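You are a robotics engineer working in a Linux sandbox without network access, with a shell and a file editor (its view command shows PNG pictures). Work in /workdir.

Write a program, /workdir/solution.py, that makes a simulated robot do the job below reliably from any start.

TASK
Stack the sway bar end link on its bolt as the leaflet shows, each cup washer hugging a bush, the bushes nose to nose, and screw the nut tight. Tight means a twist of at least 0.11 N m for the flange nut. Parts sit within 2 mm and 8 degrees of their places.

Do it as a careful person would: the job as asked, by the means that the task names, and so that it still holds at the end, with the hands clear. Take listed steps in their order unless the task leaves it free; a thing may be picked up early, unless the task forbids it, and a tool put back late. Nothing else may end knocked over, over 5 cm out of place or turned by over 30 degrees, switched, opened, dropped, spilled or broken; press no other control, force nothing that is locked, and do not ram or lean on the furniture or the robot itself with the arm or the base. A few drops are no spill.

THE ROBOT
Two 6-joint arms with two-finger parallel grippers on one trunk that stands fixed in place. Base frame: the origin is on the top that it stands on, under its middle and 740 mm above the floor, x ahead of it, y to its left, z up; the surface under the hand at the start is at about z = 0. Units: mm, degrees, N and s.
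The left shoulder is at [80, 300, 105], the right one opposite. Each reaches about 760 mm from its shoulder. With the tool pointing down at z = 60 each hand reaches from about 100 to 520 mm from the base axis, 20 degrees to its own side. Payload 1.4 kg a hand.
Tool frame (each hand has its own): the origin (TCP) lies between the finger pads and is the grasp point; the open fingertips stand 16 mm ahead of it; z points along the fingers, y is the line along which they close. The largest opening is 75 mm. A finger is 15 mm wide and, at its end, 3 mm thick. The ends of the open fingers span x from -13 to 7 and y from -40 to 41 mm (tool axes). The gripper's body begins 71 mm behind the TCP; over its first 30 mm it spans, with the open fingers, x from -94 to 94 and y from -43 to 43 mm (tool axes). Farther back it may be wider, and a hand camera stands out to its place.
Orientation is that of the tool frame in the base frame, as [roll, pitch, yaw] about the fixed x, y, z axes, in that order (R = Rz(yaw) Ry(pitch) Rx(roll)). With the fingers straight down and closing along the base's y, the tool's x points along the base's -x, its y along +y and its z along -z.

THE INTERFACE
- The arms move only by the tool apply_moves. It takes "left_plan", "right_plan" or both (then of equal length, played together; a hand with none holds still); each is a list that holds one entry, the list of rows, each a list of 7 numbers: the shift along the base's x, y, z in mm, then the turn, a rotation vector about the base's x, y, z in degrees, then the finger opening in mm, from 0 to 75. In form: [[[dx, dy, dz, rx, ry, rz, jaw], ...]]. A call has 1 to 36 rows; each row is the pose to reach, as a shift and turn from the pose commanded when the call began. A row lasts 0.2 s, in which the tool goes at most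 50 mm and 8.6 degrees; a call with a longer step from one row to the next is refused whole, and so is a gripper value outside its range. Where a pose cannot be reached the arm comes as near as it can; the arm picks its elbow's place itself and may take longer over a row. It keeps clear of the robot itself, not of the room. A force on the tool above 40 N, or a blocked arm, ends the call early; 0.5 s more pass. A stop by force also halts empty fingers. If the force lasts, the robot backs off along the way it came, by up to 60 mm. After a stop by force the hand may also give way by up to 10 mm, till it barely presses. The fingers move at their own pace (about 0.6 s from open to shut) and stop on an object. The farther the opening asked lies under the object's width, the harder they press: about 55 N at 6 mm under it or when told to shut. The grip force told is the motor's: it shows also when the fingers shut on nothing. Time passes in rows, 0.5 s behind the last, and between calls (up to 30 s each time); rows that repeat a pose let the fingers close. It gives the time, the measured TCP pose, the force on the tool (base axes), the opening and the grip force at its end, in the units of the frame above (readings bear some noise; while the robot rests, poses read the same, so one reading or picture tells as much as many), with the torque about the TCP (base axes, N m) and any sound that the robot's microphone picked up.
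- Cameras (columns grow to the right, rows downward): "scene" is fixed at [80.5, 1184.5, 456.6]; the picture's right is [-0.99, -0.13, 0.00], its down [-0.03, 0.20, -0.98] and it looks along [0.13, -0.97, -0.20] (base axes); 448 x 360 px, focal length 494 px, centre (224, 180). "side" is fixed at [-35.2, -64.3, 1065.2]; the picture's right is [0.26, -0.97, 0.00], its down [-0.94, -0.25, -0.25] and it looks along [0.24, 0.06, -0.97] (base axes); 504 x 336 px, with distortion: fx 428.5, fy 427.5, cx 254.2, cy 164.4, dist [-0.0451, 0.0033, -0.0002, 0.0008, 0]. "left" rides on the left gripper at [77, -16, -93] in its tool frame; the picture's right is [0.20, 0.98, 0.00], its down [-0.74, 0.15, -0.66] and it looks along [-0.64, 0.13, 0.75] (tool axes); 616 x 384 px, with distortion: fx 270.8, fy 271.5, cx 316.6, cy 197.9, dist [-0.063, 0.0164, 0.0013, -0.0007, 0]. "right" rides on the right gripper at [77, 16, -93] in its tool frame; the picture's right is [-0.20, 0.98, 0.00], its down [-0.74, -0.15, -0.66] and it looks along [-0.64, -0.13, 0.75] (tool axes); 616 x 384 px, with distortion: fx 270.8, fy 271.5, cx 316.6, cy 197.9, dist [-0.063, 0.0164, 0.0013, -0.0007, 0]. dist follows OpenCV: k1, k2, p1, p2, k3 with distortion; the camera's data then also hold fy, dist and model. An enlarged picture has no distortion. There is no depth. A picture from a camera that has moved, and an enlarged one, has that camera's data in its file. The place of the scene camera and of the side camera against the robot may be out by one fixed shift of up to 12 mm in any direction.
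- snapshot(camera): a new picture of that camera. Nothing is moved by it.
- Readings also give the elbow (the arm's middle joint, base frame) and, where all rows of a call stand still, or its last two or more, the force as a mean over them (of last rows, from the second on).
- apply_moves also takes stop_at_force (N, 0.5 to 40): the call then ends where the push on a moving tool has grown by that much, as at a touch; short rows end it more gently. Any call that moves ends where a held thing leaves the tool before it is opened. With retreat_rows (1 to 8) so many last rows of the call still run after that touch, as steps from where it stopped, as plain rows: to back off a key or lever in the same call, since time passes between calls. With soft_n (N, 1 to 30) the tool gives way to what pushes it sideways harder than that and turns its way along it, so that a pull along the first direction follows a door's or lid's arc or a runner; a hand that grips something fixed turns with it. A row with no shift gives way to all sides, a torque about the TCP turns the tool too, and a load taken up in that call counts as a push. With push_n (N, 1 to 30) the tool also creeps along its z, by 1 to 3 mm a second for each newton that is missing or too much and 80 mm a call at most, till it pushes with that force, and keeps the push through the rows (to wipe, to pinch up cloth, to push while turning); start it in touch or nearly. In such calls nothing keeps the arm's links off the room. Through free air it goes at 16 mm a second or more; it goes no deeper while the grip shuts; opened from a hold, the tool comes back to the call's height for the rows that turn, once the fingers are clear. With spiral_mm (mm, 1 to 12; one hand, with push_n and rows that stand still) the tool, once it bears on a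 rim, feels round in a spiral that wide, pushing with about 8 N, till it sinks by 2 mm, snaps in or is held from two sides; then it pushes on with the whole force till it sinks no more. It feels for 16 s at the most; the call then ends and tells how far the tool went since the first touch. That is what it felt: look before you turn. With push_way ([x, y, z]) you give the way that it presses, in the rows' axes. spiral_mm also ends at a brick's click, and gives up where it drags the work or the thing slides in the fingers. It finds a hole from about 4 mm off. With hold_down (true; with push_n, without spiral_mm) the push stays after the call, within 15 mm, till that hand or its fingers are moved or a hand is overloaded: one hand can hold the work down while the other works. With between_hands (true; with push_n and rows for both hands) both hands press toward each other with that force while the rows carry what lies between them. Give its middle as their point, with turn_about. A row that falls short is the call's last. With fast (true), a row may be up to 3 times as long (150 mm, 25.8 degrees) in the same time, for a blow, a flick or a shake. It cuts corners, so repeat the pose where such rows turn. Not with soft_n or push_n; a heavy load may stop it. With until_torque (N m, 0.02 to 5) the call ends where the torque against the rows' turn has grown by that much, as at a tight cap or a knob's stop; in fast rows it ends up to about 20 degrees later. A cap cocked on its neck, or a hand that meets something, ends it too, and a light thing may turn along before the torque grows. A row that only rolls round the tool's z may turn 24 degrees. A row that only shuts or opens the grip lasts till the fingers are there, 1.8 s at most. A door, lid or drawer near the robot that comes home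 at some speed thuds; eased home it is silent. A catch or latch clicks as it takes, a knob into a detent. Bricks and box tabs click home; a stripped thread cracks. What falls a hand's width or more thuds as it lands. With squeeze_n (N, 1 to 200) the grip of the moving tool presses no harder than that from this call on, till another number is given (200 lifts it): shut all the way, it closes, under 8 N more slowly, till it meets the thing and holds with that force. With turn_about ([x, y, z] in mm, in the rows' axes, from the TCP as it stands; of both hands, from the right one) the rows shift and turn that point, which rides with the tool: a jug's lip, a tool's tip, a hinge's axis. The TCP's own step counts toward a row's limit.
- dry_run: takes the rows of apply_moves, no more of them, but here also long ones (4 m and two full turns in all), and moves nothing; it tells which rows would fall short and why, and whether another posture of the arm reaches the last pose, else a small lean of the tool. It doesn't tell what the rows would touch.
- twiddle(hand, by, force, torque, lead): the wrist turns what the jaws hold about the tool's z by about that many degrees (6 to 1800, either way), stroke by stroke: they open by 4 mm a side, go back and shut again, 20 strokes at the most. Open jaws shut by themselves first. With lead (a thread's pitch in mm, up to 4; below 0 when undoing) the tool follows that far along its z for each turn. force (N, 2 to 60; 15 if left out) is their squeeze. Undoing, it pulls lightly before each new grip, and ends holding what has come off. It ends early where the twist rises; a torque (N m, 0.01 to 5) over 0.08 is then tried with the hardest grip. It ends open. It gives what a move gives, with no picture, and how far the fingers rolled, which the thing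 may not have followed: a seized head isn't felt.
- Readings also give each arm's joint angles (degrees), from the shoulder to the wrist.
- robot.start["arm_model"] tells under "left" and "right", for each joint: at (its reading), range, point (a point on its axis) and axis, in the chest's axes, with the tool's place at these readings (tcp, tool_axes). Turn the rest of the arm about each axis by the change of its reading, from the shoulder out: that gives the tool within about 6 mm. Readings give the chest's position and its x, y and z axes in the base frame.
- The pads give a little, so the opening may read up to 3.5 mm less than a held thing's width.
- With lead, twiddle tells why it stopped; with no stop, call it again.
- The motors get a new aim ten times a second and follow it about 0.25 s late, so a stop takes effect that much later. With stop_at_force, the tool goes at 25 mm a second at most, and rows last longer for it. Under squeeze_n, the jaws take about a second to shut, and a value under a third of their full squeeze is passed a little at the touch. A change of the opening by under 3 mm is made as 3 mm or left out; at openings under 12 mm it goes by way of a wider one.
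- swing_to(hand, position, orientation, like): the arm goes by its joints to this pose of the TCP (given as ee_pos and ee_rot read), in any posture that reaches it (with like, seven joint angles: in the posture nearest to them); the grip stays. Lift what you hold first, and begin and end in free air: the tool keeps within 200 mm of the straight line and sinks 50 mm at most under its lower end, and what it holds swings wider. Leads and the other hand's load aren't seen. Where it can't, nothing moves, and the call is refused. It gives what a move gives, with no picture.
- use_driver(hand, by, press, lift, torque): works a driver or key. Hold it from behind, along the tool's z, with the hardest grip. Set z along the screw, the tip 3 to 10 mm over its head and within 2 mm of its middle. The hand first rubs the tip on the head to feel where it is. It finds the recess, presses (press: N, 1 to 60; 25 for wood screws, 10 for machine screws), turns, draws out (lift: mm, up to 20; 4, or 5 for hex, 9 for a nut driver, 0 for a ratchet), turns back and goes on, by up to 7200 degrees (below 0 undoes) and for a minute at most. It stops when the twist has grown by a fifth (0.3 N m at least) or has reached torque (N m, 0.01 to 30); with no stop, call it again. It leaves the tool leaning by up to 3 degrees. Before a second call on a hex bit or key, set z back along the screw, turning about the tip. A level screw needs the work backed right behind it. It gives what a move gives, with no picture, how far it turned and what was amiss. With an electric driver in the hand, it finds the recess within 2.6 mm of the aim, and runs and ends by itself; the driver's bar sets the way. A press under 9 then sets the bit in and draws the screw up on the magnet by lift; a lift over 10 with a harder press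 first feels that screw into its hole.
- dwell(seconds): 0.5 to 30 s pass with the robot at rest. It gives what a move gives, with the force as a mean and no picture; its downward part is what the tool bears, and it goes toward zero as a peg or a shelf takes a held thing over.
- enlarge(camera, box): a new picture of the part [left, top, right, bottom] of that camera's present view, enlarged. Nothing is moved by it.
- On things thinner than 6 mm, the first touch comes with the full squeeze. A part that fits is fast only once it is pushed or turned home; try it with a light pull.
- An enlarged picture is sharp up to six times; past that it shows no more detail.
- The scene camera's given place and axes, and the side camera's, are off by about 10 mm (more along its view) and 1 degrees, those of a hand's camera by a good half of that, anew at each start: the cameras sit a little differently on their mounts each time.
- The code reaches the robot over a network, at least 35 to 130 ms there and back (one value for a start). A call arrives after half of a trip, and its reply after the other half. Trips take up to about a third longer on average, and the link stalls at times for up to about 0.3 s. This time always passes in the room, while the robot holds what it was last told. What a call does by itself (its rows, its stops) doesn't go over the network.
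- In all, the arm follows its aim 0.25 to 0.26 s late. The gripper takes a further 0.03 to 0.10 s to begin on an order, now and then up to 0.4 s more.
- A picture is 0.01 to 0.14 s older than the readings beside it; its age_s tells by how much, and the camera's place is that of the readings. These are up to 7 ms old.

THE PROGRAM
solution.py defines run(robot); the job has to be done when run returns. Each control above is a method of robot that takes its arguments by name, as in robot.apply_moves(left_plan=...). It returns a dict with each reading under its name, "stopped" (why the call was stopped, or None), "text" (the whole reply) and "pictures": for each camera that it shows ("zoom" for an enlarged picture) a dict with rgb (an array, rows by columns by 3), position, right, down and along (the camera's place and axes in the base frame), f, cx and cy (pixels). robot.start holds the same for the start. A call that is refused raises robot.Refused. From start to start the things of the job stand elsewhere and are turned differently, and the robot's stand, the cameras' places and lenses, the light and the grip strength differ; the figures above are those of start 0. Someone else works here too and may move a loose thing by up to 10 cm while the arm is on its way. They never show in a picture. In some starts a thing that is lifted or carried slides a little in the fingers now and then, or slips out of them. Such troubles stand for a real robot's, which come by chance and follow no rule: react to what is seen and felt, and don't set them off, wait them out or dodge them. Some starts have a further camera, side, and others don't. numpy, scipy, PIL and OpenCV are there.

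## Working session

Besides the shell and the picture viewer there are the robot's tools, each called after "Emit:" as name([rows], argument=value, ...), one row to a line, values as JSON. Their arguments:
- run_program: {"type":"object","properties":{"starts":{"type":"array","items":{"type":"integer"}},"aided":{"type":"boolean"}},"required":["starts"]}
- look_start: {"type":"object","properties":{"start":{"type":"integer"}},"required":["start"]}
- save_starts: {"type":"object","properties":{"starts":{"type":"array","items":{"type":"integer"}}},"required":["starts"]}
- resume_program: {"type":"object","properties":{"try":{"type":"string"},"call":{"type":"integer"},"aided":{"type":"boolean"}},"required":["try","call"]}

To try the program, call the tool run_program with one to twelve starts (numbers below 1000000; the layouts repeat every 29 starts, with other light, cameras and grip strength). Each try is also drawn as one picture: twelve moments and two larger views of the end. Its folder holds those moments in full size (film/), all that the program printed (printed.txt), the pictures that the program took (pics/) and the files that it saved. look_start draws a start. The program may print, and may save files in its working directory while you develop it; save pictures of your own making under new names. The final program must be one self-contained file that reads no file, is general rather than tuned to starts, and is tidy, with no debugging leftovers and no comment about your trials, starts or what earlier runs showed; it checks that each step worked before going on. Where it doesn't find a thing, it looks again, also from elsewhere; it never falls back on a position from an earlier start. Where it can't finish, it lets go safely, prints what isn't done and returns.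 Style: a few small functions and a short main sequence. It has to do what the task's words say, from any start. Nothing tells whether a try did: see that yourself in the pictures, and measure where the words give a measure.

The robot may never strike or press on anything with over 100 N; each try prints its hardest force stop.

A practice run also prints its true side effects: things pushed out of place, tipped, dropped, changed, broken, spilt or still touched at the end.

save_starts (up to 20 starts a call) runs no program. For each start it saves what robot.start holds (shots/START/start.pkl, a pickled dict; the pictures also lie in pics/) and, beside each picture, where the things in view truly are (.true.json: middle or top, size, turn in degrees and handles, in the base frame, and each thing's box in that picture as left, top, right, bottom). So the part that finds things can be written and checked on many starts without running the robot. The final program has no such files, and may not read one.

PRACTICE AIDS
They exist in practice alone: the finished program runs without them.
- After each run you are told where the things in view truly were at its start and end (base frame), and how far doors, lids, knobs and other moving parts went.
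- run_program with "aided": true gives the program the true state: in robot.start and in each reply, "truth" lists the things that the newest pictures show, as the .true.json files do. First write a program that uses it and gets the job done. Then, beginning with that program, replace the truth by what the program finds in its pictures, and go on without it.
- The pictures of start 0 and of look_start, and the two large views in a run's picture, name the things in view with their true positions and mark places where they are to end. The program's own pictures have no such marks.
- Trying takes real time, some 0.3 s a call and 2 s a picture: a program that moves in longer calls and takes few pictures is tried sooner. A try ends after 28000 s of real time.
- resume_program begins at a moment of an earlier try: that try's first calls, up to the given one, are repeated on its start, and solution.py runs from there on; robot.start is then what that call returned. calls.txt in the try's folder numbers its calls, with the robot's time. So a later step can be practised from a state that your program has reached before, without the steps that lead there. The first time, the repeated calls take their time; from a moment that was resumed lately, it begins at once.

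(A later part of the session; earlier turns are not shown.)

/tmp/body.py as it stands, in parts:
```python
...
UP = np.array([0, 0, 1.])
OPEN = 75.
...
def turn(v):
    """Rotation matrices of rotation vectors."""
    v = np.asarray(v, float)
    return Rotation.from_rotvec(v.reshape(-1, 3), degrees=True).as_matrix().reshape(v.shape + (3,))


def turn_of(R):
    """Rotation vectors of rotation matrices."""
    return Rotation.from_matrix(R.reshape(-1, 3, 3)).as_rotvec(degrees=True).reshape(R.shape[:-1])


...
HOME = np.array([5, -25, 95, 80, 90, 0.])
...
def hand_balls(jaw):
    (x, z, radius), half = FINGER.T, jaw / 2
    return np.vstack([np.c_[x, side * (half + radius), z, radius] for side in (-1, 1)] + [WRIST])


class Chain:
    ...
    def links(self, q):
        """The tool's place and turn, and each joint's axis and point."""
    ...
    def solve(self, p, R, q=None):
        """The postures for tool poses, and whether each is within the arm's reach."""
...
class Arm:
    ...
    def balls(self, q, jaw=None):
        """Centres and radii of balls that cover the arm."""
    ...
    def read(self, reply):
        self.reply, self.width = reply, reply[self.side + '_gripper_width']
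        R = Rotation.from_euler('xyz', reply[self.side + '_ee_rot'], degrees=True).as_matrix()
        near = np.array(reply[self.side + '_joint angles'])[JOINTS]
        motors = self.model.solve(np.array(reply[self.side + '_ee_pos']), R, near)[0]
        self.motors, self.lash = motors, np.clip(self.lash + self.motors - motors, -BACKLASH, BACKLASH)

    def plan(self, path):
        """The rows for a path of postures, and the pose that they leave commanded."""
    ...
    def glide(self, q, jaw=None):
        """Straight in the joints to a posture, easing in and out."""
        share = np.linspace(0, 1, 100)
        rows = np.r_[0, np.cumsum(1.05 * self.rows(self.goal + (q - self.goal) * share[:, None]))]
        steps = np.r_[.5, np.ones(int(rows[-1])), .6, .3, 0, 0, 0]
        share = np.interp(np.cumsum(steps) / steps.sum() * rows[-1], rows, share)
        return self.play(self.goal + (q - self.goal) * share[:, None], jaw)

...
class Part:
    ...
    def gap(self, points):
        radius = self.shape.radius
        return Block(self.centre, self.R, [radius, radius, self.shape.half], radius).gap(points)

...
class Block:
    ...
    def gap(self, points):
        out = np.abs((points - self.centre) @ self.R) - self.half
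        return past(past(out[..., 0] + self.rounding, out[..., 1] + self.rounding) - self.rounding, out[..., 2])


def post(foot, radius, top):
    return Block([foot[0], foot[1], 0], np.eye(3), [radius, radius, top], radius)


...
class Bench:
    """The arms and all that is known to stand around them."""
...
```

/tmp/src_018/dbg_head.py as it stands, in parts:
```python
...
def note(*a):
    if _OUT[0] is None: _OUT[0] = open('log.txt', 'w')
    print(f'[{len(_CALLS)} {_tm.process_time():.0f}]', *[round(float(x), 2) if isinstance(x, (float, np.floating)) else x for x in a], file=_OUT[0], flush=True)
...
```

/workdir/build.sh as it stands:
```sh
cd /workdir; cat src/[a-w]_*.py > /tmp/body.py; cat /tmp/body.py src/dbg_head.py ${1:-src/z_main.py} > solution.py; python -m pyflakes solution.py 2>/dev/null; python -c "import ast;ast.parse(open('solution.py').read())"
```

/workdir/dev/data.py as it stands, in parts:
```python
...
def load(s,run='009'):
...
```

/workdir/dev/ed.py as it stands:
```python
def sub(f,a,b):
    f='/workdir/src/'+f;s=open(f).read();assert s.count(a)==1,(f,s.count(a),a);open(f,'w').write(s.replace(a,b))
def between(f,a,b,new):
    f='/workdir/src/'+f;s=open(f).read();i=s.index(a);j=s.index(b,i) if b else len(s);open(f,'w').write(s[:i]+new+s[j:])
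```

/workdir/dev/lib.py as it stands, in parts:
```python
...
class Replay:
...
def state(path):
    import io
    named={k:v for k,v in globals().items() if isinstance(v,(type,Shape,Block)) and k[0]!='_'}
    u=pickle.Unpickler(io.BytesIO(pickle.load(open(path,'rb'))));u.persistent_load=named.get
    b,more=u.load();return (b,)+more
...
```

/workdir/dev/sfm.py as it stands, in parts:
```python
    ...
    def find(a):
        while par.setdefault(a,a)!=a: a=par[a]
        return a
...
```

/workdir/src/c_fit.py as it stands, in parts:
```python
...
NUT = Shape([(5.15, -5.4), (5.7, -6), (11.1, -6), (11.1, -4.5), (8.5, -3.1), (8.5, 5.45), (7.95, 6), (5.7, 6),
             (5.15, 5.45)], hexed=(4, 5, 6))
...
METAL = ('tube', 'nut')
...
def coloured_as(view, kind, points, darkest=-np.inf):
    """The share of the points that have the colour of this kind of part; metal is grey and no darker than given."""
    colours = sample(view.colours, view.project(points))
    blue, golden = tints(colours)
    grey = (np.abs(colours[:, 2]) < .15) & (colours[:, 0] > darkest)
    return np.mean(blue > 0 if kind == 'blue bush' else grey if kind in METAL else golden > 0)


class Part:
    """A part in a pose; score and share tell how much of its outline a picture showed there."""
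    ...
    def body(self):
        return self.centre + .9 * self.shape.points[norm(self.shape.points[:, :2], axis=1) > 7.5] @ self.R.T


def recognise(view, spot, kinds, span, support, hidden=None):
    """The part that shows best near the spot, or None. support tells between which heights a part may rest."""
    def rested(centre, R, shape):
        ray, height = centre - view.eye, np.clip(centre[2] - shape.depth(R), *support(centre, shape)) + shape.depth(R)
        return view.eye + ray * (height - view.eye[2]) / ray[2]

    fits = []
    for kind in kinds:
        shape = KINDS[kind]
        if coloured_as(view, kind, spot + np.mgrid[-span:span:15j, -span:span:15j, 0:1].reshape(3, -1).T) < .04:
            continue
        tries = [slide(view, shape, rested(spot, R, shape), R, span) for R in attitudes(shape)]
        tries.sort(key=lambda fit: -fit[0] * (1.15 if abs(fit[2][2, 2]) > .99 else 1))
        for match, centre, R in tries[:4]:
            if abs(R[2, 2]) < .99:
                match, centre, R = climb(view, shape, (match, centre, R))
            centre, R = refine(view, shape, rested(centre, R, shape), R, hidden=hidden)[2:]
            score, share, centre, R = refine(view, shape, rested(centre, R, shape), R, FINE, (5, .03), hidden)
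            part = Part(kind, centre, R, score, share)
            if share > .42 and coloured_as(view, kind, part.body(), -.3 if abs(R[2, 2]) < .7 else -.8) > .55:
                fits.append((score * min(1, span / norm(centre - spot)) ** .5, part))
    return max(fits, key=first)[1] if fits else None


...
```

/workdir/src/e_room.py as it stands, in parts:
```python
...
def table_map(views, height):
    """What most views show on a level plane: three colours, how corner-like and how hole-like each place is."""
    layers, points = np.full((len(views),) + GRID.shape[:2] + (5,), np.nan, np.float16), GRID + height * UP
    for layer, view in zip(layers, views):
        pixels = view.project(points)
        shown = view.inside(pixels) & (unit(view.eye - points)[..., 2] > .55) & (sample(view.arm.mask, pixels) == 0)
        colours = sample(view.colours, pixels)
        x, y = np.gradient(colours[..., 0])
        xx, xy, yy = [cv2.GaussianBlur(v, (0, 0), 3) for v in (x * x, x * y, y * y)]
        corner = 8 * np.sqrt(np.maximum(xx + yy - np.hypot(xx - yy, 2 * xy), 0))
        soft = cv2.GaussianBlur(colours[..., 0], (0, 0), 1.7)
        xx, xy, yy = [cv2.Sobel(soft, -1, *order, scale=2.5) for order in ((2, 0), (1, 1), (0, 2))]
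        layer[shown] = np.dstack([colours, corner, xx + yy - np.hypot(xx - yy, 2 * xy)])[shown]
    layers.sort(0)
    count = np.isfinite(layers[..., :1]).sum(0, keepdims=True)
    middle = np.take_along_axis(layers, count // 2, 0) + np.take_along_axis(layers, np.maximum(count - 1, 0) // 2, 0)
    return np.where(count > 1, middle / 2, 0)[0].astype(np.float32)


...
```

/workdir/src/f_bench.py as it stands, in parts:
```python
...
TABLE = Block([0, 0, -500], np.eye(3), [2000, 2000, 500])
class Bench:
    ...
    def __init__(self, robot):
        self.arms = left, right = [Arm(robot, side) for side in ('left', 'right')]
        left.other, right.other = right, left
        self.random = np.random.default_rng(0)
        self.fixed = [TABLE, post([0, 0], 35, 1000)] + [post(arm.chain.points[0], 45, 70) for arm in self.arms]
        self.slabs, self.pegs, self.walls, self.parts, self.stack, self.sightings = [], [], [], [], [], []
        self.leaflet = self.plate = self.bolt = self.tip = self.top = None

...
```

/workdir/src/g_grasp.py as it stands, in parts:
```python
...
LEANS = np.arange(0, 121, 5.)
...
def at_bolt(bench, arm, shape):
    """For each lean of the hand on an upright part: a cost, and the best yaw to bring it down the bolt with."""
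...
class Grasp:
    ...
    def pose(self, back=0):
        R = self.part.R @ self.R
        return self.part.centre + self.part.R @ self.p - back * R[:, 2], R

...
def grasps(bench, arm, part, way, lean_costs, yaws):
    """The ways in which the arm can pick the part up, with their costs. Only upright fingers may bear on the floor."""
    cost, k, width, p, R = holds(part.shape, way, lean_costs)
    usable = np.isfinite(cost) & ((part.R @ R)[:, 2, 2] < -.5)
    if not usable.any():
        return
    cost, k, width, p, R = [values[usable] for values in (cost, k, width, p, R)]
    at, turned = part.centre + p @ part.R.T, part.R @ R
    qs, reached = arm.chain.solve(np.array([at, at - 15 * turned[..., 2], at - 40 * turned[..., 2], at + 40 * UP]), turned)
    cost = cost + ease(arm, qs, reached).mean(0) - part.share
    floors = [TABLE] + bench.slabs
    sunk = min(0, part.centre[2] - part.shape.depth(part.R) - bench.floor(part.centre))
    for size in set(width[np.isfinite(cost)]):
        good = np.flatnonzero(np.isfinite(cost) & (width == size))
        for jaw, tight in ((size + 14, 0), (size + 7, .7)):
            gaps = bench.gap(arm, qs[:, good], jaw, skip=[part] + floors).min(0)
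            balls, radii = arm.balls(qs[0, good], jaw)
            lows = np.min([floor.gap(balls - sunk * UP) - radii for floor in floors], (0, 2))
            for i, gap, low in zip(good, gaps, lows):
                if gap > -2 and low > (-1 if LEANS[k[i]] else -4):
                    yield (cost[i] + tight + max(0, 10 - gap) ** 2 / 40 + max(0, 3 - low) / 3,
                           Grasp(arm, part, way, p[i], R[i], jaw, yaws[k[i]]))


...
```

```bash
cd /workdir; cat > dev/t2.py <<'E'
exec(open('/workdir/dev/lib.py').read())
D=pickle.load(open('/tmp/D.pkl','rb')); b=Bench(Replay('runs/025_start65')); n=len(hand_balls(40))
def best(g,bad):
    o=np.argsort(g); e=np.cumsum(~bad[o])+bad.sum()-np.cumsum(bad[o]); i=e.argmin(); return int(e[i]),round(g[o][i],1)
for side in ('left','right'):
    d=[x for x in D if x[0]==side]; B=np.array([x[5] for x in d]); r=d[0][6]; bad=np.array([x[3] for x in d]); print(side,len(d),bad.sum())
    res=[]
    for cx in (40,50,60,70,80):
      for rad in (10,45):
        for top in (10,30,50,70,105,130,160):
            G=post([cx,300],rad,top).gap(B)-r
            for nm,sel in (('all',slice(0,n+3)),('hand',slice(0,n)),('wrist',slice(n-10,n)),('cam',slice(n-4,n-3))):
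                res.append((best(G[:,sel].min(1),bad),cx,rad,top,nm))
    print(sorted(res)[:6])
    if side=='right':
        c,s=b.arms[0].balls(d[0][2],75); pts=b.arms[0].chain.links(d[0][2])[3]; print(pts)
        for extra in ([],[pts[1]],[pts[1],[60,300,40]]):
            cc=np.vstack([c]+extra); ss=np.r_[s,[43]*len(extra)]
            g=np.array([(distance.cdist(x,cc)-ss-r[:,None]).min() for x in B]); print(best(g,bad),[(lo,int((bad&(g>=lo)&(g<lo+10)).sum()),int((~bad&(g>=lo)&(g<lo+10)).sum())) for lo in range(-30,130,10)])
    else:
        G=(post([60,300],45,70).gap(B)-r); g=G[:,:n+3].min(1); k=G[:,:n+3].argmin(1)
        for i in np.argsort(g):
            if (bad[i] and g[i]>42) or (not bad[i] and g[i]<22): print(bad[i],g[i].round(),k[i]-n,d[i][1].round(),B[i,k[i]].round())
E
python dev/t2.py
```

```text
left 700 210
[((66, np.float64(82.9)), 70, 10, 30, 'all'), ((66, np.float64(82.9)), 70, 10, 30, 'hand'), ((67, np.float64(91.4)), 70, 10, 10, 'all'), ((67, np.float64(91.4)), 70, 10, 10, 'hand'), ((68, np.float64(73.8)), 80, 10, 30, 'all'), ((68, np.float64(73.8)), 80, 10, 30, 'hand')]
False -0.0 -4 [-14. -49. 154.  47. 113.  37.] [130. 274.  94.]
False 2.0 -4 [ 80. -52. 154.  56. 118.  50.] [ 16. 237.  95.]
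False 2.0 -4 [ -8. -46. 154.  42. 111.  32.] [133. 272.  93.]
False 4.0 -4 [-31. -37. 155.  46. 103.  40.] [139. 277.  89.]
False 7.0 -4 [-29. -40. 151.  39. 101.  18.] [135. 314. 102.]
False 9.0 -4 [ 46. -26. 151.  37.  98.  24.] [ 86. 216.  90.]
False 10.0 -4 [-32. -32. 151.  41. 101.  26.] [142. 305. 100.]
False 14.0 -4 [-35. -37. 152.  47. 107.  41.] [149. 292.  98.]
False 16.0 -4 [-44. -37. 153.  29. 101.  15.] [139. 352.  90.]
False 16.0 -4 [ 69. -35. 154.  48. 103.  46.] [ 18. 216.  92.]
False 16.0 -4 [ 80. -43. 157.  40. 120.  48.] [ 28. 206.  67.]
False 16.0 -4 [ -5. -46. 152.  58. 124.  63.] [141. 252.  92.]
False 19.0 -4 [ -9. -37. 153.  43.  68. -45.] [133. 368.  87.]
False 19.0 -4 [-40. -34. 159.  24. 112.  31.] [156. 335.  55.]
False 19.0 -4 [-65. -29. 153.  37.  76. -37.] [ 48. 401.  81.]
False 22.0 -4 [  6. -31. 149.  52.  97.  34.] [109. 237. 119.]
True 42.0 -33 [  -5.  -31.  145.   68.   86. -109.] [144. 270.  99.]
True 42.0 -5 [ -3. -34. 150.  57. 108.  68.] [164. 318. 101.]
True 43.0 -4 [-63. -33. 159.  16.  63. -31.] [ 92. 422.  51.]
True 43.0 -4 [ 19. -27. 142.  60.  91.  12.] [ 93. 263. 151.]
True 44.0 -30 [ -6. -35. 146.  65.  67. -80.] [156. 294.  91.]
True 45.0 -7 [ 64. -25. 150.  58. 102. 101.] [124. 208.  91.]
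True 45.0 -11 [ -2. -31. 145.  65.  92.  74.] [154. 280.  93.]
True 45.0 -5 [ 41. -30. 148.  59. 106.  81.] [144. 230. 101.]
True 46.0 -17 [ 13. -30. 144.  71. 103. 107.] [156. 302.  83.]
True 46.0 -31 [-12. -32. 145.  67.  86. -87.] [154. 322.  95.]
True 46.0 -4 [-57. -31. 157.  39.  51. -68.] [ 84. 427.  44.]
True 46.0 -4 [ 32. -24. 141.  58.  88. -20.] [131. 300. 150.]
True 48.0 -12 [-68. -32. 145.  66.  91.  86.] [104. 388.  93.]
True 52.0 -4 [ 72. -31. 148.  54.  75. -60.] [168. 239. 112.]
True 53.0 -5 [-53. -24. 145.  65. 114. 106.] [126. 398. 100.]
True 54.0 -10 [  62.  -20.  148.   52.   89. -110.] [ 92. 180.  84.]
True 57.0 -4 [ 56. -29. 148.  52.  72. -62.] [185. 257. 106.]
True 58.0 -11 [ 82. -27. 143.  67. 118.  96.] [ 94. 194.  89.]
True 62.0 -6 [-67. -21. 147.  54.  78. -92.] [102. 425.  85.]
True 64.0 -6 [ 60. -24. 149.  47.  69. -70.] [112. 177.  84.]
True 66.0 -6 [-100.  -17.  149.   52.   50.  -96.] [ 72. 437.  75.]
True 90.0 -4 [ 81. -13. 155. -10.  92.   2.] [ 83. 129.  31.]
True 94.0 -4 [ 94. -14. 158.  -9. 117.  25.] [ 30. 125.  21.]
True 120.0 -5 [100.  -6. 144.  37. 140.  85.] [ 82. 110.  68.]
True 123.0 -4 [ 80.   8. 122.  47.  89. -34.] [154. 125. 118.]
True 161.0 -5 [ 77.   1. 130.  44. 117.  82.] [133.  80.  82.]
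right 700 499
[((97, np.float64(164.4)), 60, 45, 160, 'all'), ((97, np.float64(199.3)), 60, 10, 160, 'all'), ((97, np.float64(202.6)), 70, 10, 160, 'all'), ((97, np.float64(206.3)), 50, 10, 160, 'all'), ((98, np.float64(167.9)), 70, 45, 160, 'all'), ((98, np.float64(171.3)), 50, 45, 160, 'all')]
[[ 60.   300.2   63.9 ]
 [ 66.5  281.44 104.87]
 [ 25.22 385.83 343.83]
 [ 97.41 187.61 482.1 ]
 [122.33 121.81 436.4 ]
 [116.43 138.37 386.38]]
(58, np.float64(24.1)) [(-30, 113, 0), (-20, 84, 0), (-10, 71, 2), (0, 44, 4), (10, 35, 17), (20, 24, 21), (30, 8, 28), (40, 5, 30), (50, 2, 21), (60, 0, 17), (70, 0, 17), (80, 1, 6), (90, 0, 18), (100, 0, 7), (110, 0, 6), (120, 0, 7)]
(58, np.float64(24.1)) [(-30, 113, 0), (-20, 84, 0), (-10, 71, 2), (0, 44, 4), (10, 35, 17), (20, 24, 21), (30, 8, 28), (40, 5, 30), (50, 2, 21), (60, 0, 17), (70, 0, 17), (80, 1, 6), (90, 0, 18), (100, 0, 7), (110, 0, 6), (120, 0, 7)]
(58, np.float64(24.1)) [(-30, 113, 0), (-20, 84, 0), (-10, 71, 2), (0, 44, 4), (10, 35, 17), (20, 24, 21), (30, 8, 28), (40, 5, 30), (50, 2, 21), (60, 0, 17), (70, 0, 17), (80, 1, 6), (90, 0, 18), (100, 0, 7), (110, 0, 6), (120, 0, 7)]
```

```bash
cd /workdir; python - <<'E'
exec(open('dev/ed.py').read())
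sub('c_fit.py','''            if share > .42 and coloured_as(view, kind, part.body(), -.3 if abs(R[2, 2]) < .7 else -.8) > .55:
''','''            colour = coloured_as(view, kind, part.body(), -.3 if abs(R[2, 2]) < .7 else -.8)
            if share > .42 and colour > .55 or kind in METAL and share > .6 and colour > .15:
''')
sub('c_fit.py',''').reshape(3, -1).T) < .04:''',''').reshape(3, -1).T) < .02:''') if False else None
sub('c_fit.py','''.reshape(3, -1).T) < .04:''','''.reshape(3, -1).T) < .02:''')
sub('c_fit.py','''    """The part that shows best near the spot, or None. support tells between which heights a part may rest."""
''','''    """The part that shows best near the spot, or None. support tells between which heights a part may rest.

    Metal mirrors what is around it, so a clear outline makes up for much of its colour.
    """
''')
sub('e_room.py','''    middle = np.take_along_axis(layers, count // 2, 0) + np.take_along_axis(layers, np.maximum(count - 1, 0) // 2, 0)
    return np.where(count > 1, middle / 2, 0)[0].astype(np.float32)''','''    middle = np.take_along_axis(layers, np.vstack([count, np.maximum(count - 1, 0)]) // 2, 0)
    return np.where(count > 1, middle, 0).mean(0, np.float32)''')
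sub('f_bench.py','''        self.fixed = [TABLE, post([0, 0], 35, 1000)] + [post(arm.chain.points[0], 45, 70) for arm in self.arms]
''','''        self.feet = [post(arm.chain.points[0], 45, 70) for arm in self.arms]
        self.fixed = [TABLE, post([0, 0], 35, 1000)] + self.feet
''')
sub('g_grasp.py','''            for i, gap, low in zip(good, gaps, lows):
                if gap > -2 and low > (-1 if LEANS[k[i]] else -4):
                    yield (cost[i] + tight + max(0, 10 - gap) ** 2 / 40 + max(0, 3 - low) / 3,
''','''            rooms = np.min([(foot.gap(balls) - radii)[:, :-10] for foot in bench.feet], (0, 2))
            for i, gap, low, room in zip(good, gaps, lows, rooms):
                if gap > -2 and low > (-1 if LEANS[k[i]] else -4):
                    yield (cost[i] + tight + max(0, 10 - gap) ** 2 / 40 + max(0, 3 - low) / 3 + max(0, 45 - room) / 6,
''')
E
cat > src/x_exp.py <<'E'
def run(robot):
    bench = Bench(robot)
    for arm in bench.arms:
        arm.glide(np.r_[arm.goal[0], -15, 90, 82, arm.goal[4:]], OPEN)
        arm.glide(HOME)
    left, right = bench.arms
    bench.tip = np.array([303., -32, 188]); bench.bolt = post(bench.tip, 6, 188)
    for arm, other in ((left, HOME), (right, np.array([-50, 0, 95, 80, 90, 0.]))):
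        arm.other.glide(other)
        costs, yaws = at_bolt(bench, arm, NUT)
        for at in ([162, 247, 6], [171, 246, 6], [150, 240, 6], [165, 300, 6], [140, 370, 6]):
            part = Part('nut', np.array(at, float), turn(34 * UP))
            seen = []
            for cost, g in sorted(grasps(bench, arm, part, 1, np.abs(LEANS - 25) / 20, yaws), key=first):
                q = arm.chain.solve(*g.pose())[0]
                if any(np.abs(q - s).max() < 4 for s in seen): continue
                seen.append(q)
                before = arm.chain.solve(*g.pose(40), q)[0]
                arm.jaw = float(g.jaw)
                text = robot.dry_run(**arm.plan(np.vstack([np.linspace(arm.goal, before, 14), [q]]))[0])['text']
                balls, radii = arm.balls(q, 30)
                note(arm.side, at, cost, q.round(), g.pose()[1][:, 2], (bench.feet[0].gap(balls) - radii)[:-10].min(), text[text.find('(row'):][:75] if 'short' in text else 'OK')
E
sh build.sh src/x_exp.py
```

```text
(no output)
```

Emit:
run_program(starts=[65])

```text
start 65: the program ran to its end; ended at 22 s after 140 calls; force stops 0; side effects: none; picture: runs/027_start65/film.png
truly, at the start (base frame, mm): cup washer middle [297.0, 260.0, 27.0], turned -90.0 degrees; blue link bush middle [329.0, -418.0, 10.0], turned -93.0 degrees; blue link bush middle [371.0, -334.0, 22.0], turned -84.0 degrees; cup washer middle [297.0, 200.0, 24.0], turned -90.0 degrees; spacer tube middle [336.0, 48.0, 8.0], turned 1.0 degrees; cup washer middle [353.0, 200.0, 27.0], turned -90.0 degrees; yellow link bush middle [470.0, -278.0, 10.0], turned 160.0 degrees; yellow link bush middle [427.0, -328.0, 22.0], turned -84.0 degrees; cup washer middle [353.0, 260.0, 24.0], turned -90.0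 degrees; flange nut middle [162.0, 247.0, 6.0], turned 34.0 degrees; bush board middle [392.0, -271.0, 11.0], turned -84.0 degrees; washer board middle [325.0, 200.0, 15.0], turned -90.0 degrees; end link leaflet middle [520.0, 64.0, 133.0], turned -84.0 degrees
truly, at the end (base frame, mm): cup washer middle [297.0, 260.0, 27.0], turned -90.0 degrees; blue link bush middle [329.0, -418.0, 10.0], turned -93.0 degrees; blue link bush middle [371.0, -334.0, 22.0], turned -84.0 degrees; cup washer middle [297.0, 200.0, 24.0], turned -90.0 degrees; spacer tube middle [336.0, 48.0, 8.0], turned 1.0 degrees; cup washer middle [353.0, 200.0, 27.0], turned -90.0 degrees; yellow link bush middle [470.0, -278.0, 10.0], turned 160.0 degrees; yellow link bush middle [427.0, -328.0, 22.0], turned -84.0 degrees; cup washer middle [353.0, 260.0, 24.0], turned -90.0 degrees; flange nut middle [162.0, 247.0, 6.0], turned 34.0 degrees; bush board middle [392.0, -271.0, 11.0], turned -84.0 degrees; washer board middle [325.0, 200.0, 15.0], turned -90.0 degrees
```

```bash
cd /workdir; sed 's/the arm would meet//; s/^\[[0-9 ]*\] //' runs/027_start65/log.txt | cut -c1-150 | head -120
```

```text
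left [162, 247, 6] 3.75 [ 37. -32. 150.  66. 109. 102.] [ 0.15  0.31 -0.94] 28.29 (row 14:  the robot's body; short by 8.0 mm and 3.0 degre
left [162, 247, 6] 3.83 [ 17. -33. 150.  66.  70. -99.] [-0.15 -0.31 -0.94] 27.4 (row 14:  the robot's body; short by 11.0 mm and 5.0 degr
left [162, 247, 6] 3.95 [ 29. -34. 150.  65. 105.  93.] [ 0.11  0.23 -0.97] 27.77 (row 14:  the robot's body; short by 11.0 mm and 4.0 degr
left [162, 247, 6] 3.98 [ 19. -23. 146.  56.  90.  23.] [ 0.  0. -1.] 29.55 OK
left [162, 247, 6] 4.02 [ 25. -34. 151.  64.  75. -91.] [-0.11 -0.23 -0.97] 27.33 (row 14:  the robot's body; short by 13.0 mm and 6.0 degr
left [162, 247, 6] 4.14 [ 35. -22. 146.  56.  90. -21.] [ 0.  0. -1.] 28.57 (row 13:  the robot's body; short by 5.0 mm and 1.0 degre
left [162, 247, 6] 4.25 [ 33. -35. 151.  63.  80. -83.] [-0.08 -0.16 -0.98] 27.46 (row 14:  the robot's body; short by 17.0 mm and 8.0 degr
left [162, 247, 6] 4.25 [ 21. -35. 151.  63. 100.  85.] [ 0.08  0.16 -0.98] 27.45 (row 14:  the robot's body; short by 14.0 mm and 5.0 degr
left [162, 247, 6] 4.45 [ 41. -34. 151.  62.  85. -75.] [-0.04 -0.08 -1.  ] 27.79 (row 14:  the robot's body; short by 15.0 mm and 7.0 degr
left [162, 247, 6] 4.53 [ 14. -34. 151.  62.  95.  78.] [ 0.04  0.08 -1.  ] 27.33 (row 14:  the robot's body; short by 16.0 mm and 6.0 degr
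left [162, 247, 6] 4.59 [ 48. -32. 151.  61.  90. -68.] [ 0.  0. -1.] 28.32 (row 14:  the robot's body; short by 15.0 mm and 8.0 degr
left [162, 247, 6] 4.77 [  7. -32. 151.  61.  90.  71.] [ 0.  0. -1.] 27.41 (row 14:  the robot's body; short by 17.0 mm and 6.0 degr
left [162, 247, 6] 5.22 [ 21. -29. 149.  56.  92.  25.] [ 0.09  0.01 -1.  ] 22.07 OK
left [162, 247, 6] 5.39 [ 33. -29. 149.  55.  88. -23.] [ 0.05 -0.07 -1.  ] 21.0 (row 13:  the robot's body; short by 17.0 mm and 4.0 degr
left [162, 247, 6] 6.49 [ 24. -35. 151.  55.  95.  28.] [ 0.17  0.01 -0.98] 14.25 OK
left [162, 247, 6] 6.7 [ 30. -35. 151.  55.  85. -26.] [ 0.1  -0.14 -0.98] 13.0 (row 12:  the robot's body; short by 9.0 mm and 2.0 degre
left [162, 247, 6] 8.0 [ 28. -41. 153.  55.  98.  32.] [ 0.26  0.02 -0.97] 7.53 (row 15:  the robot's body; short by 6.0 mm and 0.0 degre
left [162, 247, 6] 8.52 [ 26. -41. 153.  55.  82. -29.] [ 0.14 -0.21 -0.97] 5.97 (row 12:  the robot's body; short by 16.0 mm and 4.0 degr
left [162, 247, 6] 11.95 [ 33. -47. 155.  56. 102.  36.] [ 0.34  0.02 -0.94] -0.59 (row 14:  the robot's body; short by 9.0 mm and 0.0 degre
left [171, 246, 6] 2.38 [ 35. -30. 149.  64. 109.  99.] [ 0.15  0.31 -0.94] 35.2 (row 15:  the robot's body; short by 39.0 mm and 0.0 degr
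left [171, 246, 6] 2.41 [  17.  -30.  149.   64.   70. -100.] [-0.15 -0.31 -0.94] 35.19 (row 15:  the robot's body; short by 37.0 mm and 0.0 degr
left [171, 246, 6] 2.64 [ 24. -32. 149.  63.  75. -92.] [-0.11 -0.23 -0.97] 34.87 (row 15:  the robot's body; short by 39.0 mm and 0.0 degr
left [171, 246, 6] 2.64 [ 28. -32. 149.  63. 105.  92.] [ 0.11  0.23 -0.97] 34.88 (row 15:  the robot's body; short by 41.0 mm and 0.0 degr
left [171, 246, 6] 2.93 [ 31. -32. 150.  61.  80. -85.] [-0.08 -0.16 -0.98] 34.77 (row 15:  the robot's body; short by 40.0 mm and 1.0 degr
left [171, 246, 6] 2.93 [ 20. -32. 150.  61. 100.  84.] [ 0.08  0.16 -0.98] 34.77 (row 15:  the robot's body; short by 43.0 mm and 1.0 degr
left [171, 246, 6] 3.17 [ 38. -31. 150.  60.  85. -78.] [-0.04 -0.08 -1.  ] 34.88 (row 15:  the robot's body; short by 44.0 mm and 1.0 degr
left [171, 246, 6] 3.17 [ 13. -31. 150.  60.  95.  77.] [ 0.04  0.08 -1.  ] 34.88 (row 14:  the robot's body; short by 4.0 mm and 1.0 degre
left [171, 246, 6] 3.35 [ 45. -29. 150.  60.  90. -71.] [ 0.  0. -1.] 35.22 (row 15:  the robot's body; short by 40.0 mm and 1.0 degr
left [171, 246, 6] 3.36 [  7. -29. 150.  60.  90.  71.] [ 0.  0. -1.] 35.2 (row 15:  the robot's body; short by 43.0 mm and 1.0 degr
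left [171, 246, 6] 3.55 [ 18. -20. 145.  55.  90.  22.] [ 0.  0. -1.] 31.36 OK
left [171, 246, 6] 3.55 [ 33. -20. 145.  55.  90. -23.] [ 0.  0. -1.] 31.34 (row 14:  the robot's body; short by 12.0 mm and 3.0 degr
left [171, 246, 6] 4.88 [ 20. -26. 147.  54.  92.  24.] [ 0.09  0.01 -1.  ] 23.41 OK
left [171, 246, 6] 4.88 [ 31. -26. 147.  54.  88. -25.] [ 0.05 -0.07 -1.  ] 23.39 (row 13:  the robot's body; short by 8.0 mm and 2.0 degre
left [171, 246, 6] 6.24 [ 23. -32. 150.  53.  94.  27.] [ 0.17  0.01 -0.98] 15.2 OK
left [171, 246, 6] 6.24 [ 28. -32. 150.  53.  85. -27.] [ 0.1  -0.14 -0.98] 15.17 (row 13:  the robot's body; short by 19.0 mm and 5.0 degr
left [171, 246, 6] 7.77 [ 27. -38. 152.  53.  97.  30.] [ 0.26  0.02 -0.97] 8.1 OK
left [171, 246, 6] 7.78 [ 25. -38. 152.  53.  82. -30.] [ 0.14 -0.21 -0.97] 8.06 (row 12:  the robot's body; short by 10.0 mm and 2.0 degr
left [171, 246, 6] 11.78 [ 31. -44. 154.  53. 101.  34.] [ 0.34  0.02 -0.94] -0.43 (row 15:  the robot's body; short by 11.0 mm and 0.0 degr
left [171, 246, 6] 11.81 [ 20. -44. 154.  53.  78. -34.] [ 0.19 -0.28 -0.94] -0.47 (row 12:  the robot's body; short by 15.0 mm and 3.0 degr
left [150, 240, 6] 3.99 [ 23. -25. 148.  58.  90.  27.] [ 0.  0. -1.] 30.25 OK
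left [150, 240, 6] 4.55 [ 40. -24. 147.  57.  90. -16.] [ 0.  0. -1.] 26.55 (row 13:  the robot's body; short by 13.0 mm and 3.0 degr
left [150, 240, 6] 4.84 [ 36. -35. 151.  67. 104. 100.] [ 0.11  0.23 -0.97] 23.27 (row 13:  the robot's body; short by 3.0 mm and 1.0 degre
left [150, 240, 6] 5.08 [ 26. -31. 150.  57.  92.  30.] [ 0.09  0.01 -1.  ] 23.45 OK
left [150, 240, 6] 5.12 [ 23. -36. 152.  66.  70. -93.] [-0.15 -0.31 -0.94] 20.3 (row 13:  the robot's body; short by 10.0 mm and 5.0 degr
left [150, 240, 6] 5.16 [ 31. -37. 152.  64.  75. -85.] [-0.11 -0.23 -0.97] 21.14 (row 13:  the robot's body; short by 11.0 mm and 6.0 degr
left [150, 240, 6] 5.21 [ 39. -37. 152.  63.  80. -76.] [-0.08 -0.16 -0.98] 22.15 (row 13:  the robot's body; short by 11.0 mm and 5.0 degr
left [150, 240, 6] 5.22 [ 54. -32. 151.  61.  90. -62.] [ 0.  0. -1.] 24.68 (row 13:  the robot's body; short by 7.0 mm and 3.0 degre
left [150, 240, 6] 5.23 [  15.  -34.  151.   68.   65. -103.] [-0.19 -0.38 -0.91] 19.66 (row 13:  the robot's body; short by 7.0 mm and 3.0 degre
left [150, 240, 6] 5.24 [ 47. -35. 151.  62.  85. -69.] [-0.04 -0.08 -1.  ] 23.32 (row 13:  the robot's body; short by 10.0 mm and 5.0 degr
left [150, 240, 6] 5.28 [ 27. -37. 152.  66. 100.  91.] [ 0.08  0.16 -0.98] 22.1 (row 13:  the robot's body; short by 5.0 mm and 2.0 degre
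left [150, 240, 6] 5.69 [ 19. -37. 152.  64.  95.  83.] [ 0.04  0.08 -1.  ] 21.1 (row 13:  the robot's body; short by 7.0 mm and 2.0 degre
left [150, 240, 6] 5.7 [ 38. -30. 149.  56.  88. -18.] [ 0.05 -0.07 -1.  ] 19.61 (row 12:  the robot's body; short by 7.0 mm and 2.0 degre
left [150, 240, 6] 6.08 [ 11. -35. 152.  63.  90.  75.] [ 0.  0. -1.] 20.27 (row 13:  the robot's body; short by 11.0 mm and 4.0 degr
left [150, 240, 6] 6.2 [ 30. -37. 152.  57.  95.  34.] [ 0.17  0.01 -0.98] 16.45 (row 15:  the robot's body; short by 36.0 mm and 0.0 degr
left [150, 240, 6] 6.96 [ 36. -37. 152.  56.  86. -20.] [ 0.1  -0.14 -0.98] 11.92 (row 12:  the robot's body; short by 16.0 mm and 4.0 degr
left [150, 240, 6] 7.28 [ 35. -43. 154.  57.  99.  38.] [ 0.26  0.02 -0.97] 9.55 (row 14:  the robot's body; short by 12.0 mm and 1.0 degr
left [150, 240, 6] 9.03 [ 32. -44. 154.  56.  84. -23.] [ 0.14 -0.21 -0.97] 4.86 (row 11:  the robot's body; short by 5.0 mm and 1.0 degre
left [150, 240, 6] 9.07 [ 41. -48. 155.  58. 104.  43.] [ 0.34  0.02 -0.94] 4.47 (row 13:  the robot's body; short by 4.0 mm and 0.0 degre
left [150, 240, 6] 11.81 [ 49. -52. 157.  60. 109.  50.] [ 0.42  0.03 -0.91] -0.55 (row 13:  the robot's body; short by 14.0 mm and 1.0 degr
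left [165, 300, 6] 3.92 [ 15. -28. 149.  59.  90. -41.] [ 0.  0. -1.] 31.92 (row 14:  the robot's body; short by 8.0 mm and 2.0 degre
left [165, 300, 6] 4.43 [ 11. -33. 151.  59.  86. -45.] [ 0.05 -0.07 -1.  ] 28.11 (row 14:  the robot's body; short by 18.0 mm and 5.0 degr
left [165, 300, 6] 4.47 [-17. -30. 150.  60.  90.  47.] [ 0.  0. -1.] 28.98 (row 14:  the robot's body; short by 15.0 mm and 5.0 degr
left [165, 300, 6] 4.59 [ -1. -24. 147.  57.  90.   3.] [ 0.  0. -1.] 26.4 (row 13:  the robot's body; short by 11.0 mm and 2.0 degr
left [165, 300, 6] 4.87 [-12. -34. 151.  60.  94.  52.] [ 0.04  0.08 -1.  ] 25.38 (row 13:  the robot's body; short by 6.0 mm and 2.0 degre
left [165, 300, 6] 5.0 [  5. -38. 152.  60.  82. -51.] [ 0.1  -0.14 -0.98] 23.73 (row 13:  the robot's body; short by 9.0 mm and 2.0 degre
left [165, 300, 6] 5.3 [ -5. -38. 152.  61.  99.  58.] [ 0.08  0.16 -0.98] 21.91 (row 13:  the robot's body; short by 12.0 mm and 4.0 degr
left [165, 300, 6] 5.58 [ -2. -42. 153.  60.  77. -57.] [ 0.14 -0.21 -0.97] 19.45 (row 13:  the robot's body; short by 16.0 mm and 4.0 degr
left [165, 300, 6] 5.68 [  2. -41. 153.  62. 104.  65.] [ 0.11  0.23 -0.97] 18.58 (row 13:  the robot's body; short by 18.0 mm and 6.0 degr
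left [165, 300, 6] 5.72 [ -1. -31. 150.  56.  90.   3.] [ 0.09  0.01 -1.  ] 19.61 (row 12:  the robot's body; short by 4.0 mm and 1.0 degre
left [165, 300, 6] 6.05 [ 11. -42. 154.  63. 109.  74.] [ 0.15  0.31 -0.94] 15.35 (row 12:  the robot's body; short by 5.0 mm and 2.0 degre
left [165, 300, 6] 6.12 [-10. -44. 154.  62.  72. -65.] [ 0.19 -0.28 -0.94] 15.26 (row 12:  the robot's body; short by 5.0 mm and 1.0 degre
left [165, 300, 6] 6.44 [ 20. -42. 154.  65. 115.  83.] [ 0.19  0.38 -0.91] 12.23 (row 12:  the robot's body; short by 9.0 mm and 3.0 degre
left [165, 300, 6] 6.67 [-19. -45. 155.  64.  66. -74.] [ 0.24 -0.35 -0.91] 11.14 (row 12:  the robot's body; short by 12.0 mm and 3.0 degr
left [165, 300, 6] 6.99 [ -0. -38. 152.  56.  91.   4.] [ 0.17  0.01 -0.98] 11.93 (row 12:  the robot's body; short by 15.0 mm and 1.0 degr
left [165, 300, 6] 7.26 [  15.  -40.  153.   68.   85. -101.] [-0.04 -0.08 -1.  ] 13.54 (row 13:  the robot's body; short by 14.0 mm and 7.0 degr
left [165, 300, 6] 7.34 [ 29. -40. 154.  68. 120.  94.] [ 0.22  0.45 -0.87] 9.21 (row 12:  the robot's body; short by 13.0 mm and 4.0 degr
left [165, 300, 6] 7.37 [   6.  -38.  152.   69.   81. -110.] [-0.08 -0.16 -0.98] 14.47 (row 13:  the robot's body; short by 10.0 mm and 6.0 degr
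left [165, 300, 6] 7.95 [ 24. -41. 154.  67.  90. -92.] [ 0.  0. -1.] 10.74 (row 13:  the robot's body; short by 17.0 mm and 8.0 degr
left [165, 300, 6] 7.96 [-29. -45. 156.  66.  60. -84.] [ 0.28 -0.41 -0.87] 7.09 (row 12:  the robot's body; short by 17.0 mm and 4.0 degr
left [165, 300, 6] 9.08 [  0. -45. 154.  56.  91.   4.] [ 0.26  0.02 -0.97] 4.86 (row 11:  the robot's body; short by 4.0 mm and 0.0 degre
left [165, 300, 6] 9.29 [-14. -41. 153.  69.  95. 110.] [-0.05  0.07 -1.  ] 5.99 (row 13:  the robot's body; short by 18.0 mm and 10.0 deg
left [165, 300, 6] 9.59 [-24. -43. 154.  69.  90. 100.] [ 0.  0. -1.] 5.05 (row 12:  the robot's body; short by 4.0 mm and 2.0 degre
left [165, 300, 6] 10.03 [-39. -41. 156.  69.  56. -96.] [ 0.32 -0.48 -0.82] 3.81 (row 11:  the robot's body; short by 6.0 mm and 2.0 degre
left [140, 370, 6] 4.14 [-30. -26. 148.  58.  90. -26.] [ 0.  0. -1.] 29.49 (row 13:  the robot's body; short by 9.0 mm and 1.0 degre
left [140, 370, 6] 4.59 [-47. -25. 147.  57.  90.  17.] [ 0.  0. -1.] 26.49 (row 15:  the robot's body; short by 28.0 mm and 0.0 degr
left [140, 370, 6] 5.18 [-43. -36. 151.  67.  76. -99.] [ 0.14 -0.21 -0.97] 21.45 (row 13:  the robot's body; short by 6.0 mm and 2.0 degre
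left [140, 370, 6] 5.23 [-33. -32. 150.  57.  88. -29.] [ 0.09  0.01 -1.  ] 22.68 (row 13:  the robot's body; short by 18.0 mm and 2.0 degr
left [140, 370, 6] 5.41 [-30. -37. 152.  67. 110.  94.] [-0.19  0.28 -0.94] 18.78 (row 13:  the robot's body; short by 16.0 mm and 8.0 degr
left [140, 370, 6] 5.47 [-38. -38. 152.  65. 105.  85.] [-0.14  0.21 -0.97] 19.53 (row 13:  the robot's body; short by 17.0 mm and 9.0 degr
left [140, 370, 6] 5.52 [-47. -38. 152.  64. 100.  77.] [-0.1   0.14 -0.98] 20.43 (row 13:  the robot's body; short by 16.0 mm and 9.0 degr
left [140, 370, 6] 5.57 [-21. -34. 151.  69. 115. 104.] [-0.24  0.35 -0.91] 18.23 (row 13:  the robot's body; short by 13.0 mm and 7.0 degr
left [140, 370, 6] 5.57 [-55. -36. 152.  63.  95.  69.] [-0.05  0.07 -1.  ] 21.49 (row 13:  the robot's body; short by 14.0 mm and 8.0 degr
left [140, 370, 6] 5.58 [-62. -33. 151.  62.  91.  62.] [ 0.  0. -1.] 22.74 (row 13:  the robot's body; short by 10.0 mm and 6.0 degr
left [140, 370, 6] 5.59 [-34. -38. 152.  66.  80. -90.] [ 0.1  -0.14 -0.98] 20.39 (row 13:  the robot's body; short by 9.0 mm and 2.0 degre
left [140, 370, 6] 5.72 [-45. -31. 150.  57.  92.  19.] [ 0.04  0.08 -1.  ] 19.61 (row 15:  the robot's body; short by 41.0 mm and 0.0 degr
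left [140, 370, 6] 5.98 [-26. -37. 152.  65.  85. -82.] [ 0.05 -0.07 -1.  ] 19.5 (row 13:  the robot's body; short by 10.0 mm and 2.0 degr
left [140, 370, 6] 6.35 [-18. -36. 152.  64.  90. -74.] [ 0.  0. -1.] 18.76 (row 13:  the robot's body; short by 11.0 mm and 3.0 degr
left [140, 370, 6] 6.35 [-37. -38. 152.  57.  85. -33.] [ 0.17  0.01 -0.98] 15.63 (row 12:  the robot's body; short by 5.0 mm and 0.0 degre
left [140, 370, 6] 6.98 [-43. -38. 152.  56.  94.  21.] [ 0.08  0.16 -0.98] 11.93 (row 14:  the robot's body; short by 4.0 mm and 1.0 degre
left [140, 370, 6] 7.5 [-42. -44. 154.  58.  81. -37.] [ 0.26  0.02 -0.97] 9.94 (row 12:  the robot's body; short by 4.0 mm and 0.0 degre
left [140, 370, 6] 9.05 [-40. -45. 154.  57.  97.  24.] [ 0.11  0.23 -0.97] 4.86 (row 14:  the robot's body; short by 8.0 mm and 2.0 degre
left [140, 370, 6] 9.59 [-48. -49. 155.  59.  77. -43.] [ 0.34  0.02 -0.94] 3.39 (row 13:  the robot's body; short by 10.0 mm and 0.0 degr
left [140, 370, 6] 12.72 [-56. -53. 157.  61.  71. -50.] [ 0.42  0.03 -0.91] -1.79 (row 13:  the robot's body; short by 20.0 mm and 1.0 degr
right [162, 247, 6] 1.14 [ 72.  46.  71.  31.  55. -42.] [-0.4   0.59 -0.71] 49.99 OK
right [162, 247, 6] 1.38 [ 73.  49.  64.  39.  59. -43.] [-0.36  0.53 -0.77] 42.9 OK
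right [162, 247, 6] 2.39 [ 82.  37.  88.  11. 102.  14.] [ 0.31  0.64 -0.71] 35.15 (row 15:  the robot's body; short by 38.0 mm and 0.0 degr
right [162, 247, 6] 2.47 [ 74.  52.  55.  48.  63. -44.] [-0.32  0.48 -0.82] 35.86 OK
right [162, 247, 6] 2.62 [ 82.  40.  80.  21. 101.  14.] [ 0.28  0.58 -0.77] 33.1 (row 15:  the robot's body; short by 28.0 mm and 0.0 degr
right [162, 247, 6] 2.82 [81. 44. 71. 31. 99. 15.] [ 0.25  0.52 -0.82] 31.42 (row 15:  the other arm; short by 24.0 mm and 0.0 degrees
right [162, 247, 6] 3.01 [81. 49. 60. 42. 98. 15.] [ 0.22  0.45 -0.87] 30.08 (row 15:  the other arm; short by 30.0 mm and 0.0 degrees
right [162, 247, 6] 3.25 [80. 56. 46. 54. 96. 15.] [ 0.19  0.38 -0.91] 29.05 (row 15:  the other arm; short by 34.0 mm and 0.0 degrees
right [162, 247, 6] 3.62 [ 75.  57.  44.  57.  67. -44.] [-0.28  0.41 -0.87] 28.9 OK
right [171, 246, 6] 1.04 [ 72.  49.  63.  41.  59. -44.] [-0.36  0.53 -0.77] 48.4 OK
right [171, 246, 6] 1.17 [ 70.  46.  70.  32.  55. -43.] [-0.4   0.59 -0.71] 55.8 OK
right [171, 246, 6] 1.42 [ 81.  37.  88.  11. 102.  13.] [ 0.31  0.64 -0.71] 41.02 (row 15:  the robot's body; short by 13.0 mm and 0.0 degr
right [171, 246, 6] 1.6 [ 81.  40.  80.  21. 100.  13.] [ 0.28  0.58 -0.77] 39.2 OK
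right [171, 246, 6] 1.65 [ 73.  53.  54.  49.  63. -45.] [-0.32  0.48 -0.82] 40.98 OK
right [171, 246, 6] 1.77 [80. 44. 71. 31. 99. 14.] [ 0.25  0.52 -0.82] 37.74 OK
right [171, 246, 6] 1.93 [80. 49. 60. 41. 97. 14.] [ 0.22  0.45 -0.87] 36.61 (row 15:  the other arm; short by 6.0 mm and 0.0 degrees;
right [171, 246, 6] 2.14 [79. 56. 46. 54. 96. 14.] [ 0.19  0.38 -0.91] 35.77 (row 15:  the other arm; short by 10.0 mm and 0.0 degrees
```

```bash
cd /workdir; ls -d runs/*_start7 runs/*_start36; grep -H -E "plan nut|find nut" runs/*_start7/log.txt runs/*_start36/log.txt | cut -c1-220; cat > dev/t2.py <<'E'
exec(open('/workdir/dev/lib.py').read())
b,=state('runs/025_start65/state_9.pkl'); b.feet=b.fixed[2:4]
part=b.parts[0]; print(turn_of(part.R))
for arm in b.arms:
    costs,yaws=at_bolt(b,arm,NUT); print(arm.error[18:21])
    seen=[]
    for c,x in sorted(grasps(b,arm,part,1,np.abs(LEANS-25)/20,yaws),key=first):
        q=arm.chain.solve(*x.pose())[0]
        if any(np.abs(q - s).max() < 4 for s in seen): continue
        seen.append(q); balls,radii=arm.balls(q,30)
        print(arm.side,round(c,2),q.round(),x.pose()[1][:,2],(b.feet[0].gap(balls)-radii)[:-10].min().round())
E
python dev/t2.py
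```

```text
runs/009_start7
runs/010_start7
runs/012_start7
runs/013_start7
runs/014_start7
runs/015_start7
runs/019_start36
runs/012_start7/log.txt:[85 21] find nut [171.69 245.91   6.41] [-0.02  0.01  1.  ] 0.66
runs/013_start7/log.txt:[85 19] find nut [169.89 245.87   6.22] [-0.02  0.02  1.  ] 0.65
runs/019_start36/log.txt:[83 21] find nut [171.46 247.58   5.33] [-0.03  0.01  1.  ] 0.61
runs/019_start36/log.txt:[241 38] find nut [171.6  246.59   4.36] [-0.02  0.04  1.  ] 0.57
[ -2.36   1.32 123.63]
[-14.71   3.05   0.77]
left 1.89 [ 10. -21. 146.  60.  91.  43.] [ 0.02 -0.03 -1.  ] 44.0
left 2.08 [ 37. -22. 146.  60.  92. -49.] [ 0.02 -0.03 -1.  ] 43.0
left 2.57 [ 14. -26. 148.  59.  95.  48.] [ 0.09  0.02 -1.  ] 40.0
left 2.7 [ 33. -26. 148.  60.  88. -54.] [ 0.03 -0.12 -0.99] 39.0
left 3.22 [ 19. -30. 150.  59.  99.  52.] [ 0.17  0.06 -0.98] 35.0
left 3.28 [ 27. -30. 149.  60.  83. -59.] [ 0.03 -0.21 -0.98] 35.0
left 3.82 [ 21. -33. 151.  60.  78. -64.] [ 0.04 -0.29 -0.96] 31.0
left 3.83 [ 24. -33. 151.  59. 104.  57.] [ 0.24  0.11 -0.97] 31.0
left 4.32 [ 15. -34. 152.  61.  72. -71.] [ 0.04 -0.37 -0.93] 27.0
left 4.4 [ 31. -36. 152.  59. 110.  63.] [ 0.3   0.16 -0.94] 27.0
left 4.8 [  8. -35. 152.  62.  67. -78.] [ 0.05 -0.45 -0.89] 23.0
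left 5.17 [ 24. -17. 143.  59.  91.  -3.] [ 0.02 -0.03 -1.  ] 23.0
left 5.74 [  0. -33. 153.  64.  61. -86.] [ 0.05 -0.53 -0.85] 20.0
left 6.19 [ 11. -32. 151.  67.  96. 105.] [ 0.02  0.05 -1.  ] 21.0
left 6.43 [ 24. -23. 146.  57.  91.  -3.] [ 0.1  -0.07 -0.99] 16.0
left 6.66 [ -7. -31. 153.  66.  56. -94.] [ 0.05 -0.6  -0.8 ] 17.0
left 6.96 [  4. -33. 152.  66.  91.  98.] [ 0.02 -0.03 -1.  ] 18.0
left 7.36 [  41.  -35.  153.   67.   92. -105.] [ 0.02 -0.03 -1.  ] 17.0
left 7.87 [ 23. -30. 149.  55.  91.  -3.] [ 0.18 -0.11 -0.98] 9.0
left 8.52 [ 38. -38. 154.  60. 115.  69.] [ 0.37  0.2  -0.91] 23.0
left 11.62 [ 23. -37. 153.  54.  90.  -3.] [ 0.25 -0.15 -0.96] 1.0
[14.72 -3.05 -0.77]
right 1.19 [ 79.  38.  85.  12.  80. -15.] [-0.03  0.68 -0.73] 48.0
right 1.34 [ 79.  42.  77.  22.  82. -16.] [-0.02  0.62 -0.79] 44.0
right 1.7 [ 78.  36.  93.   2.  79. -14.] [-0.04  0.74 -0.67] 53.0
right 1.92 [ 80.  46.  67.  32.  83. -16.] [-0.02  0.55 -0.84] 40.0
right 2.53 [ 80.  52.  55.  43.  84. -16.] [-0.01  0.47 -0.88] 36.0
right 6.44 [ 87.  56.  47.  53. 118.  43.] [ 0.49  0.29 -0.82] 16.0
right 10.33 [ 88.  52.  57.  44. 123.  43.] [ 0.55  0.33 -0.77] 13.0
```

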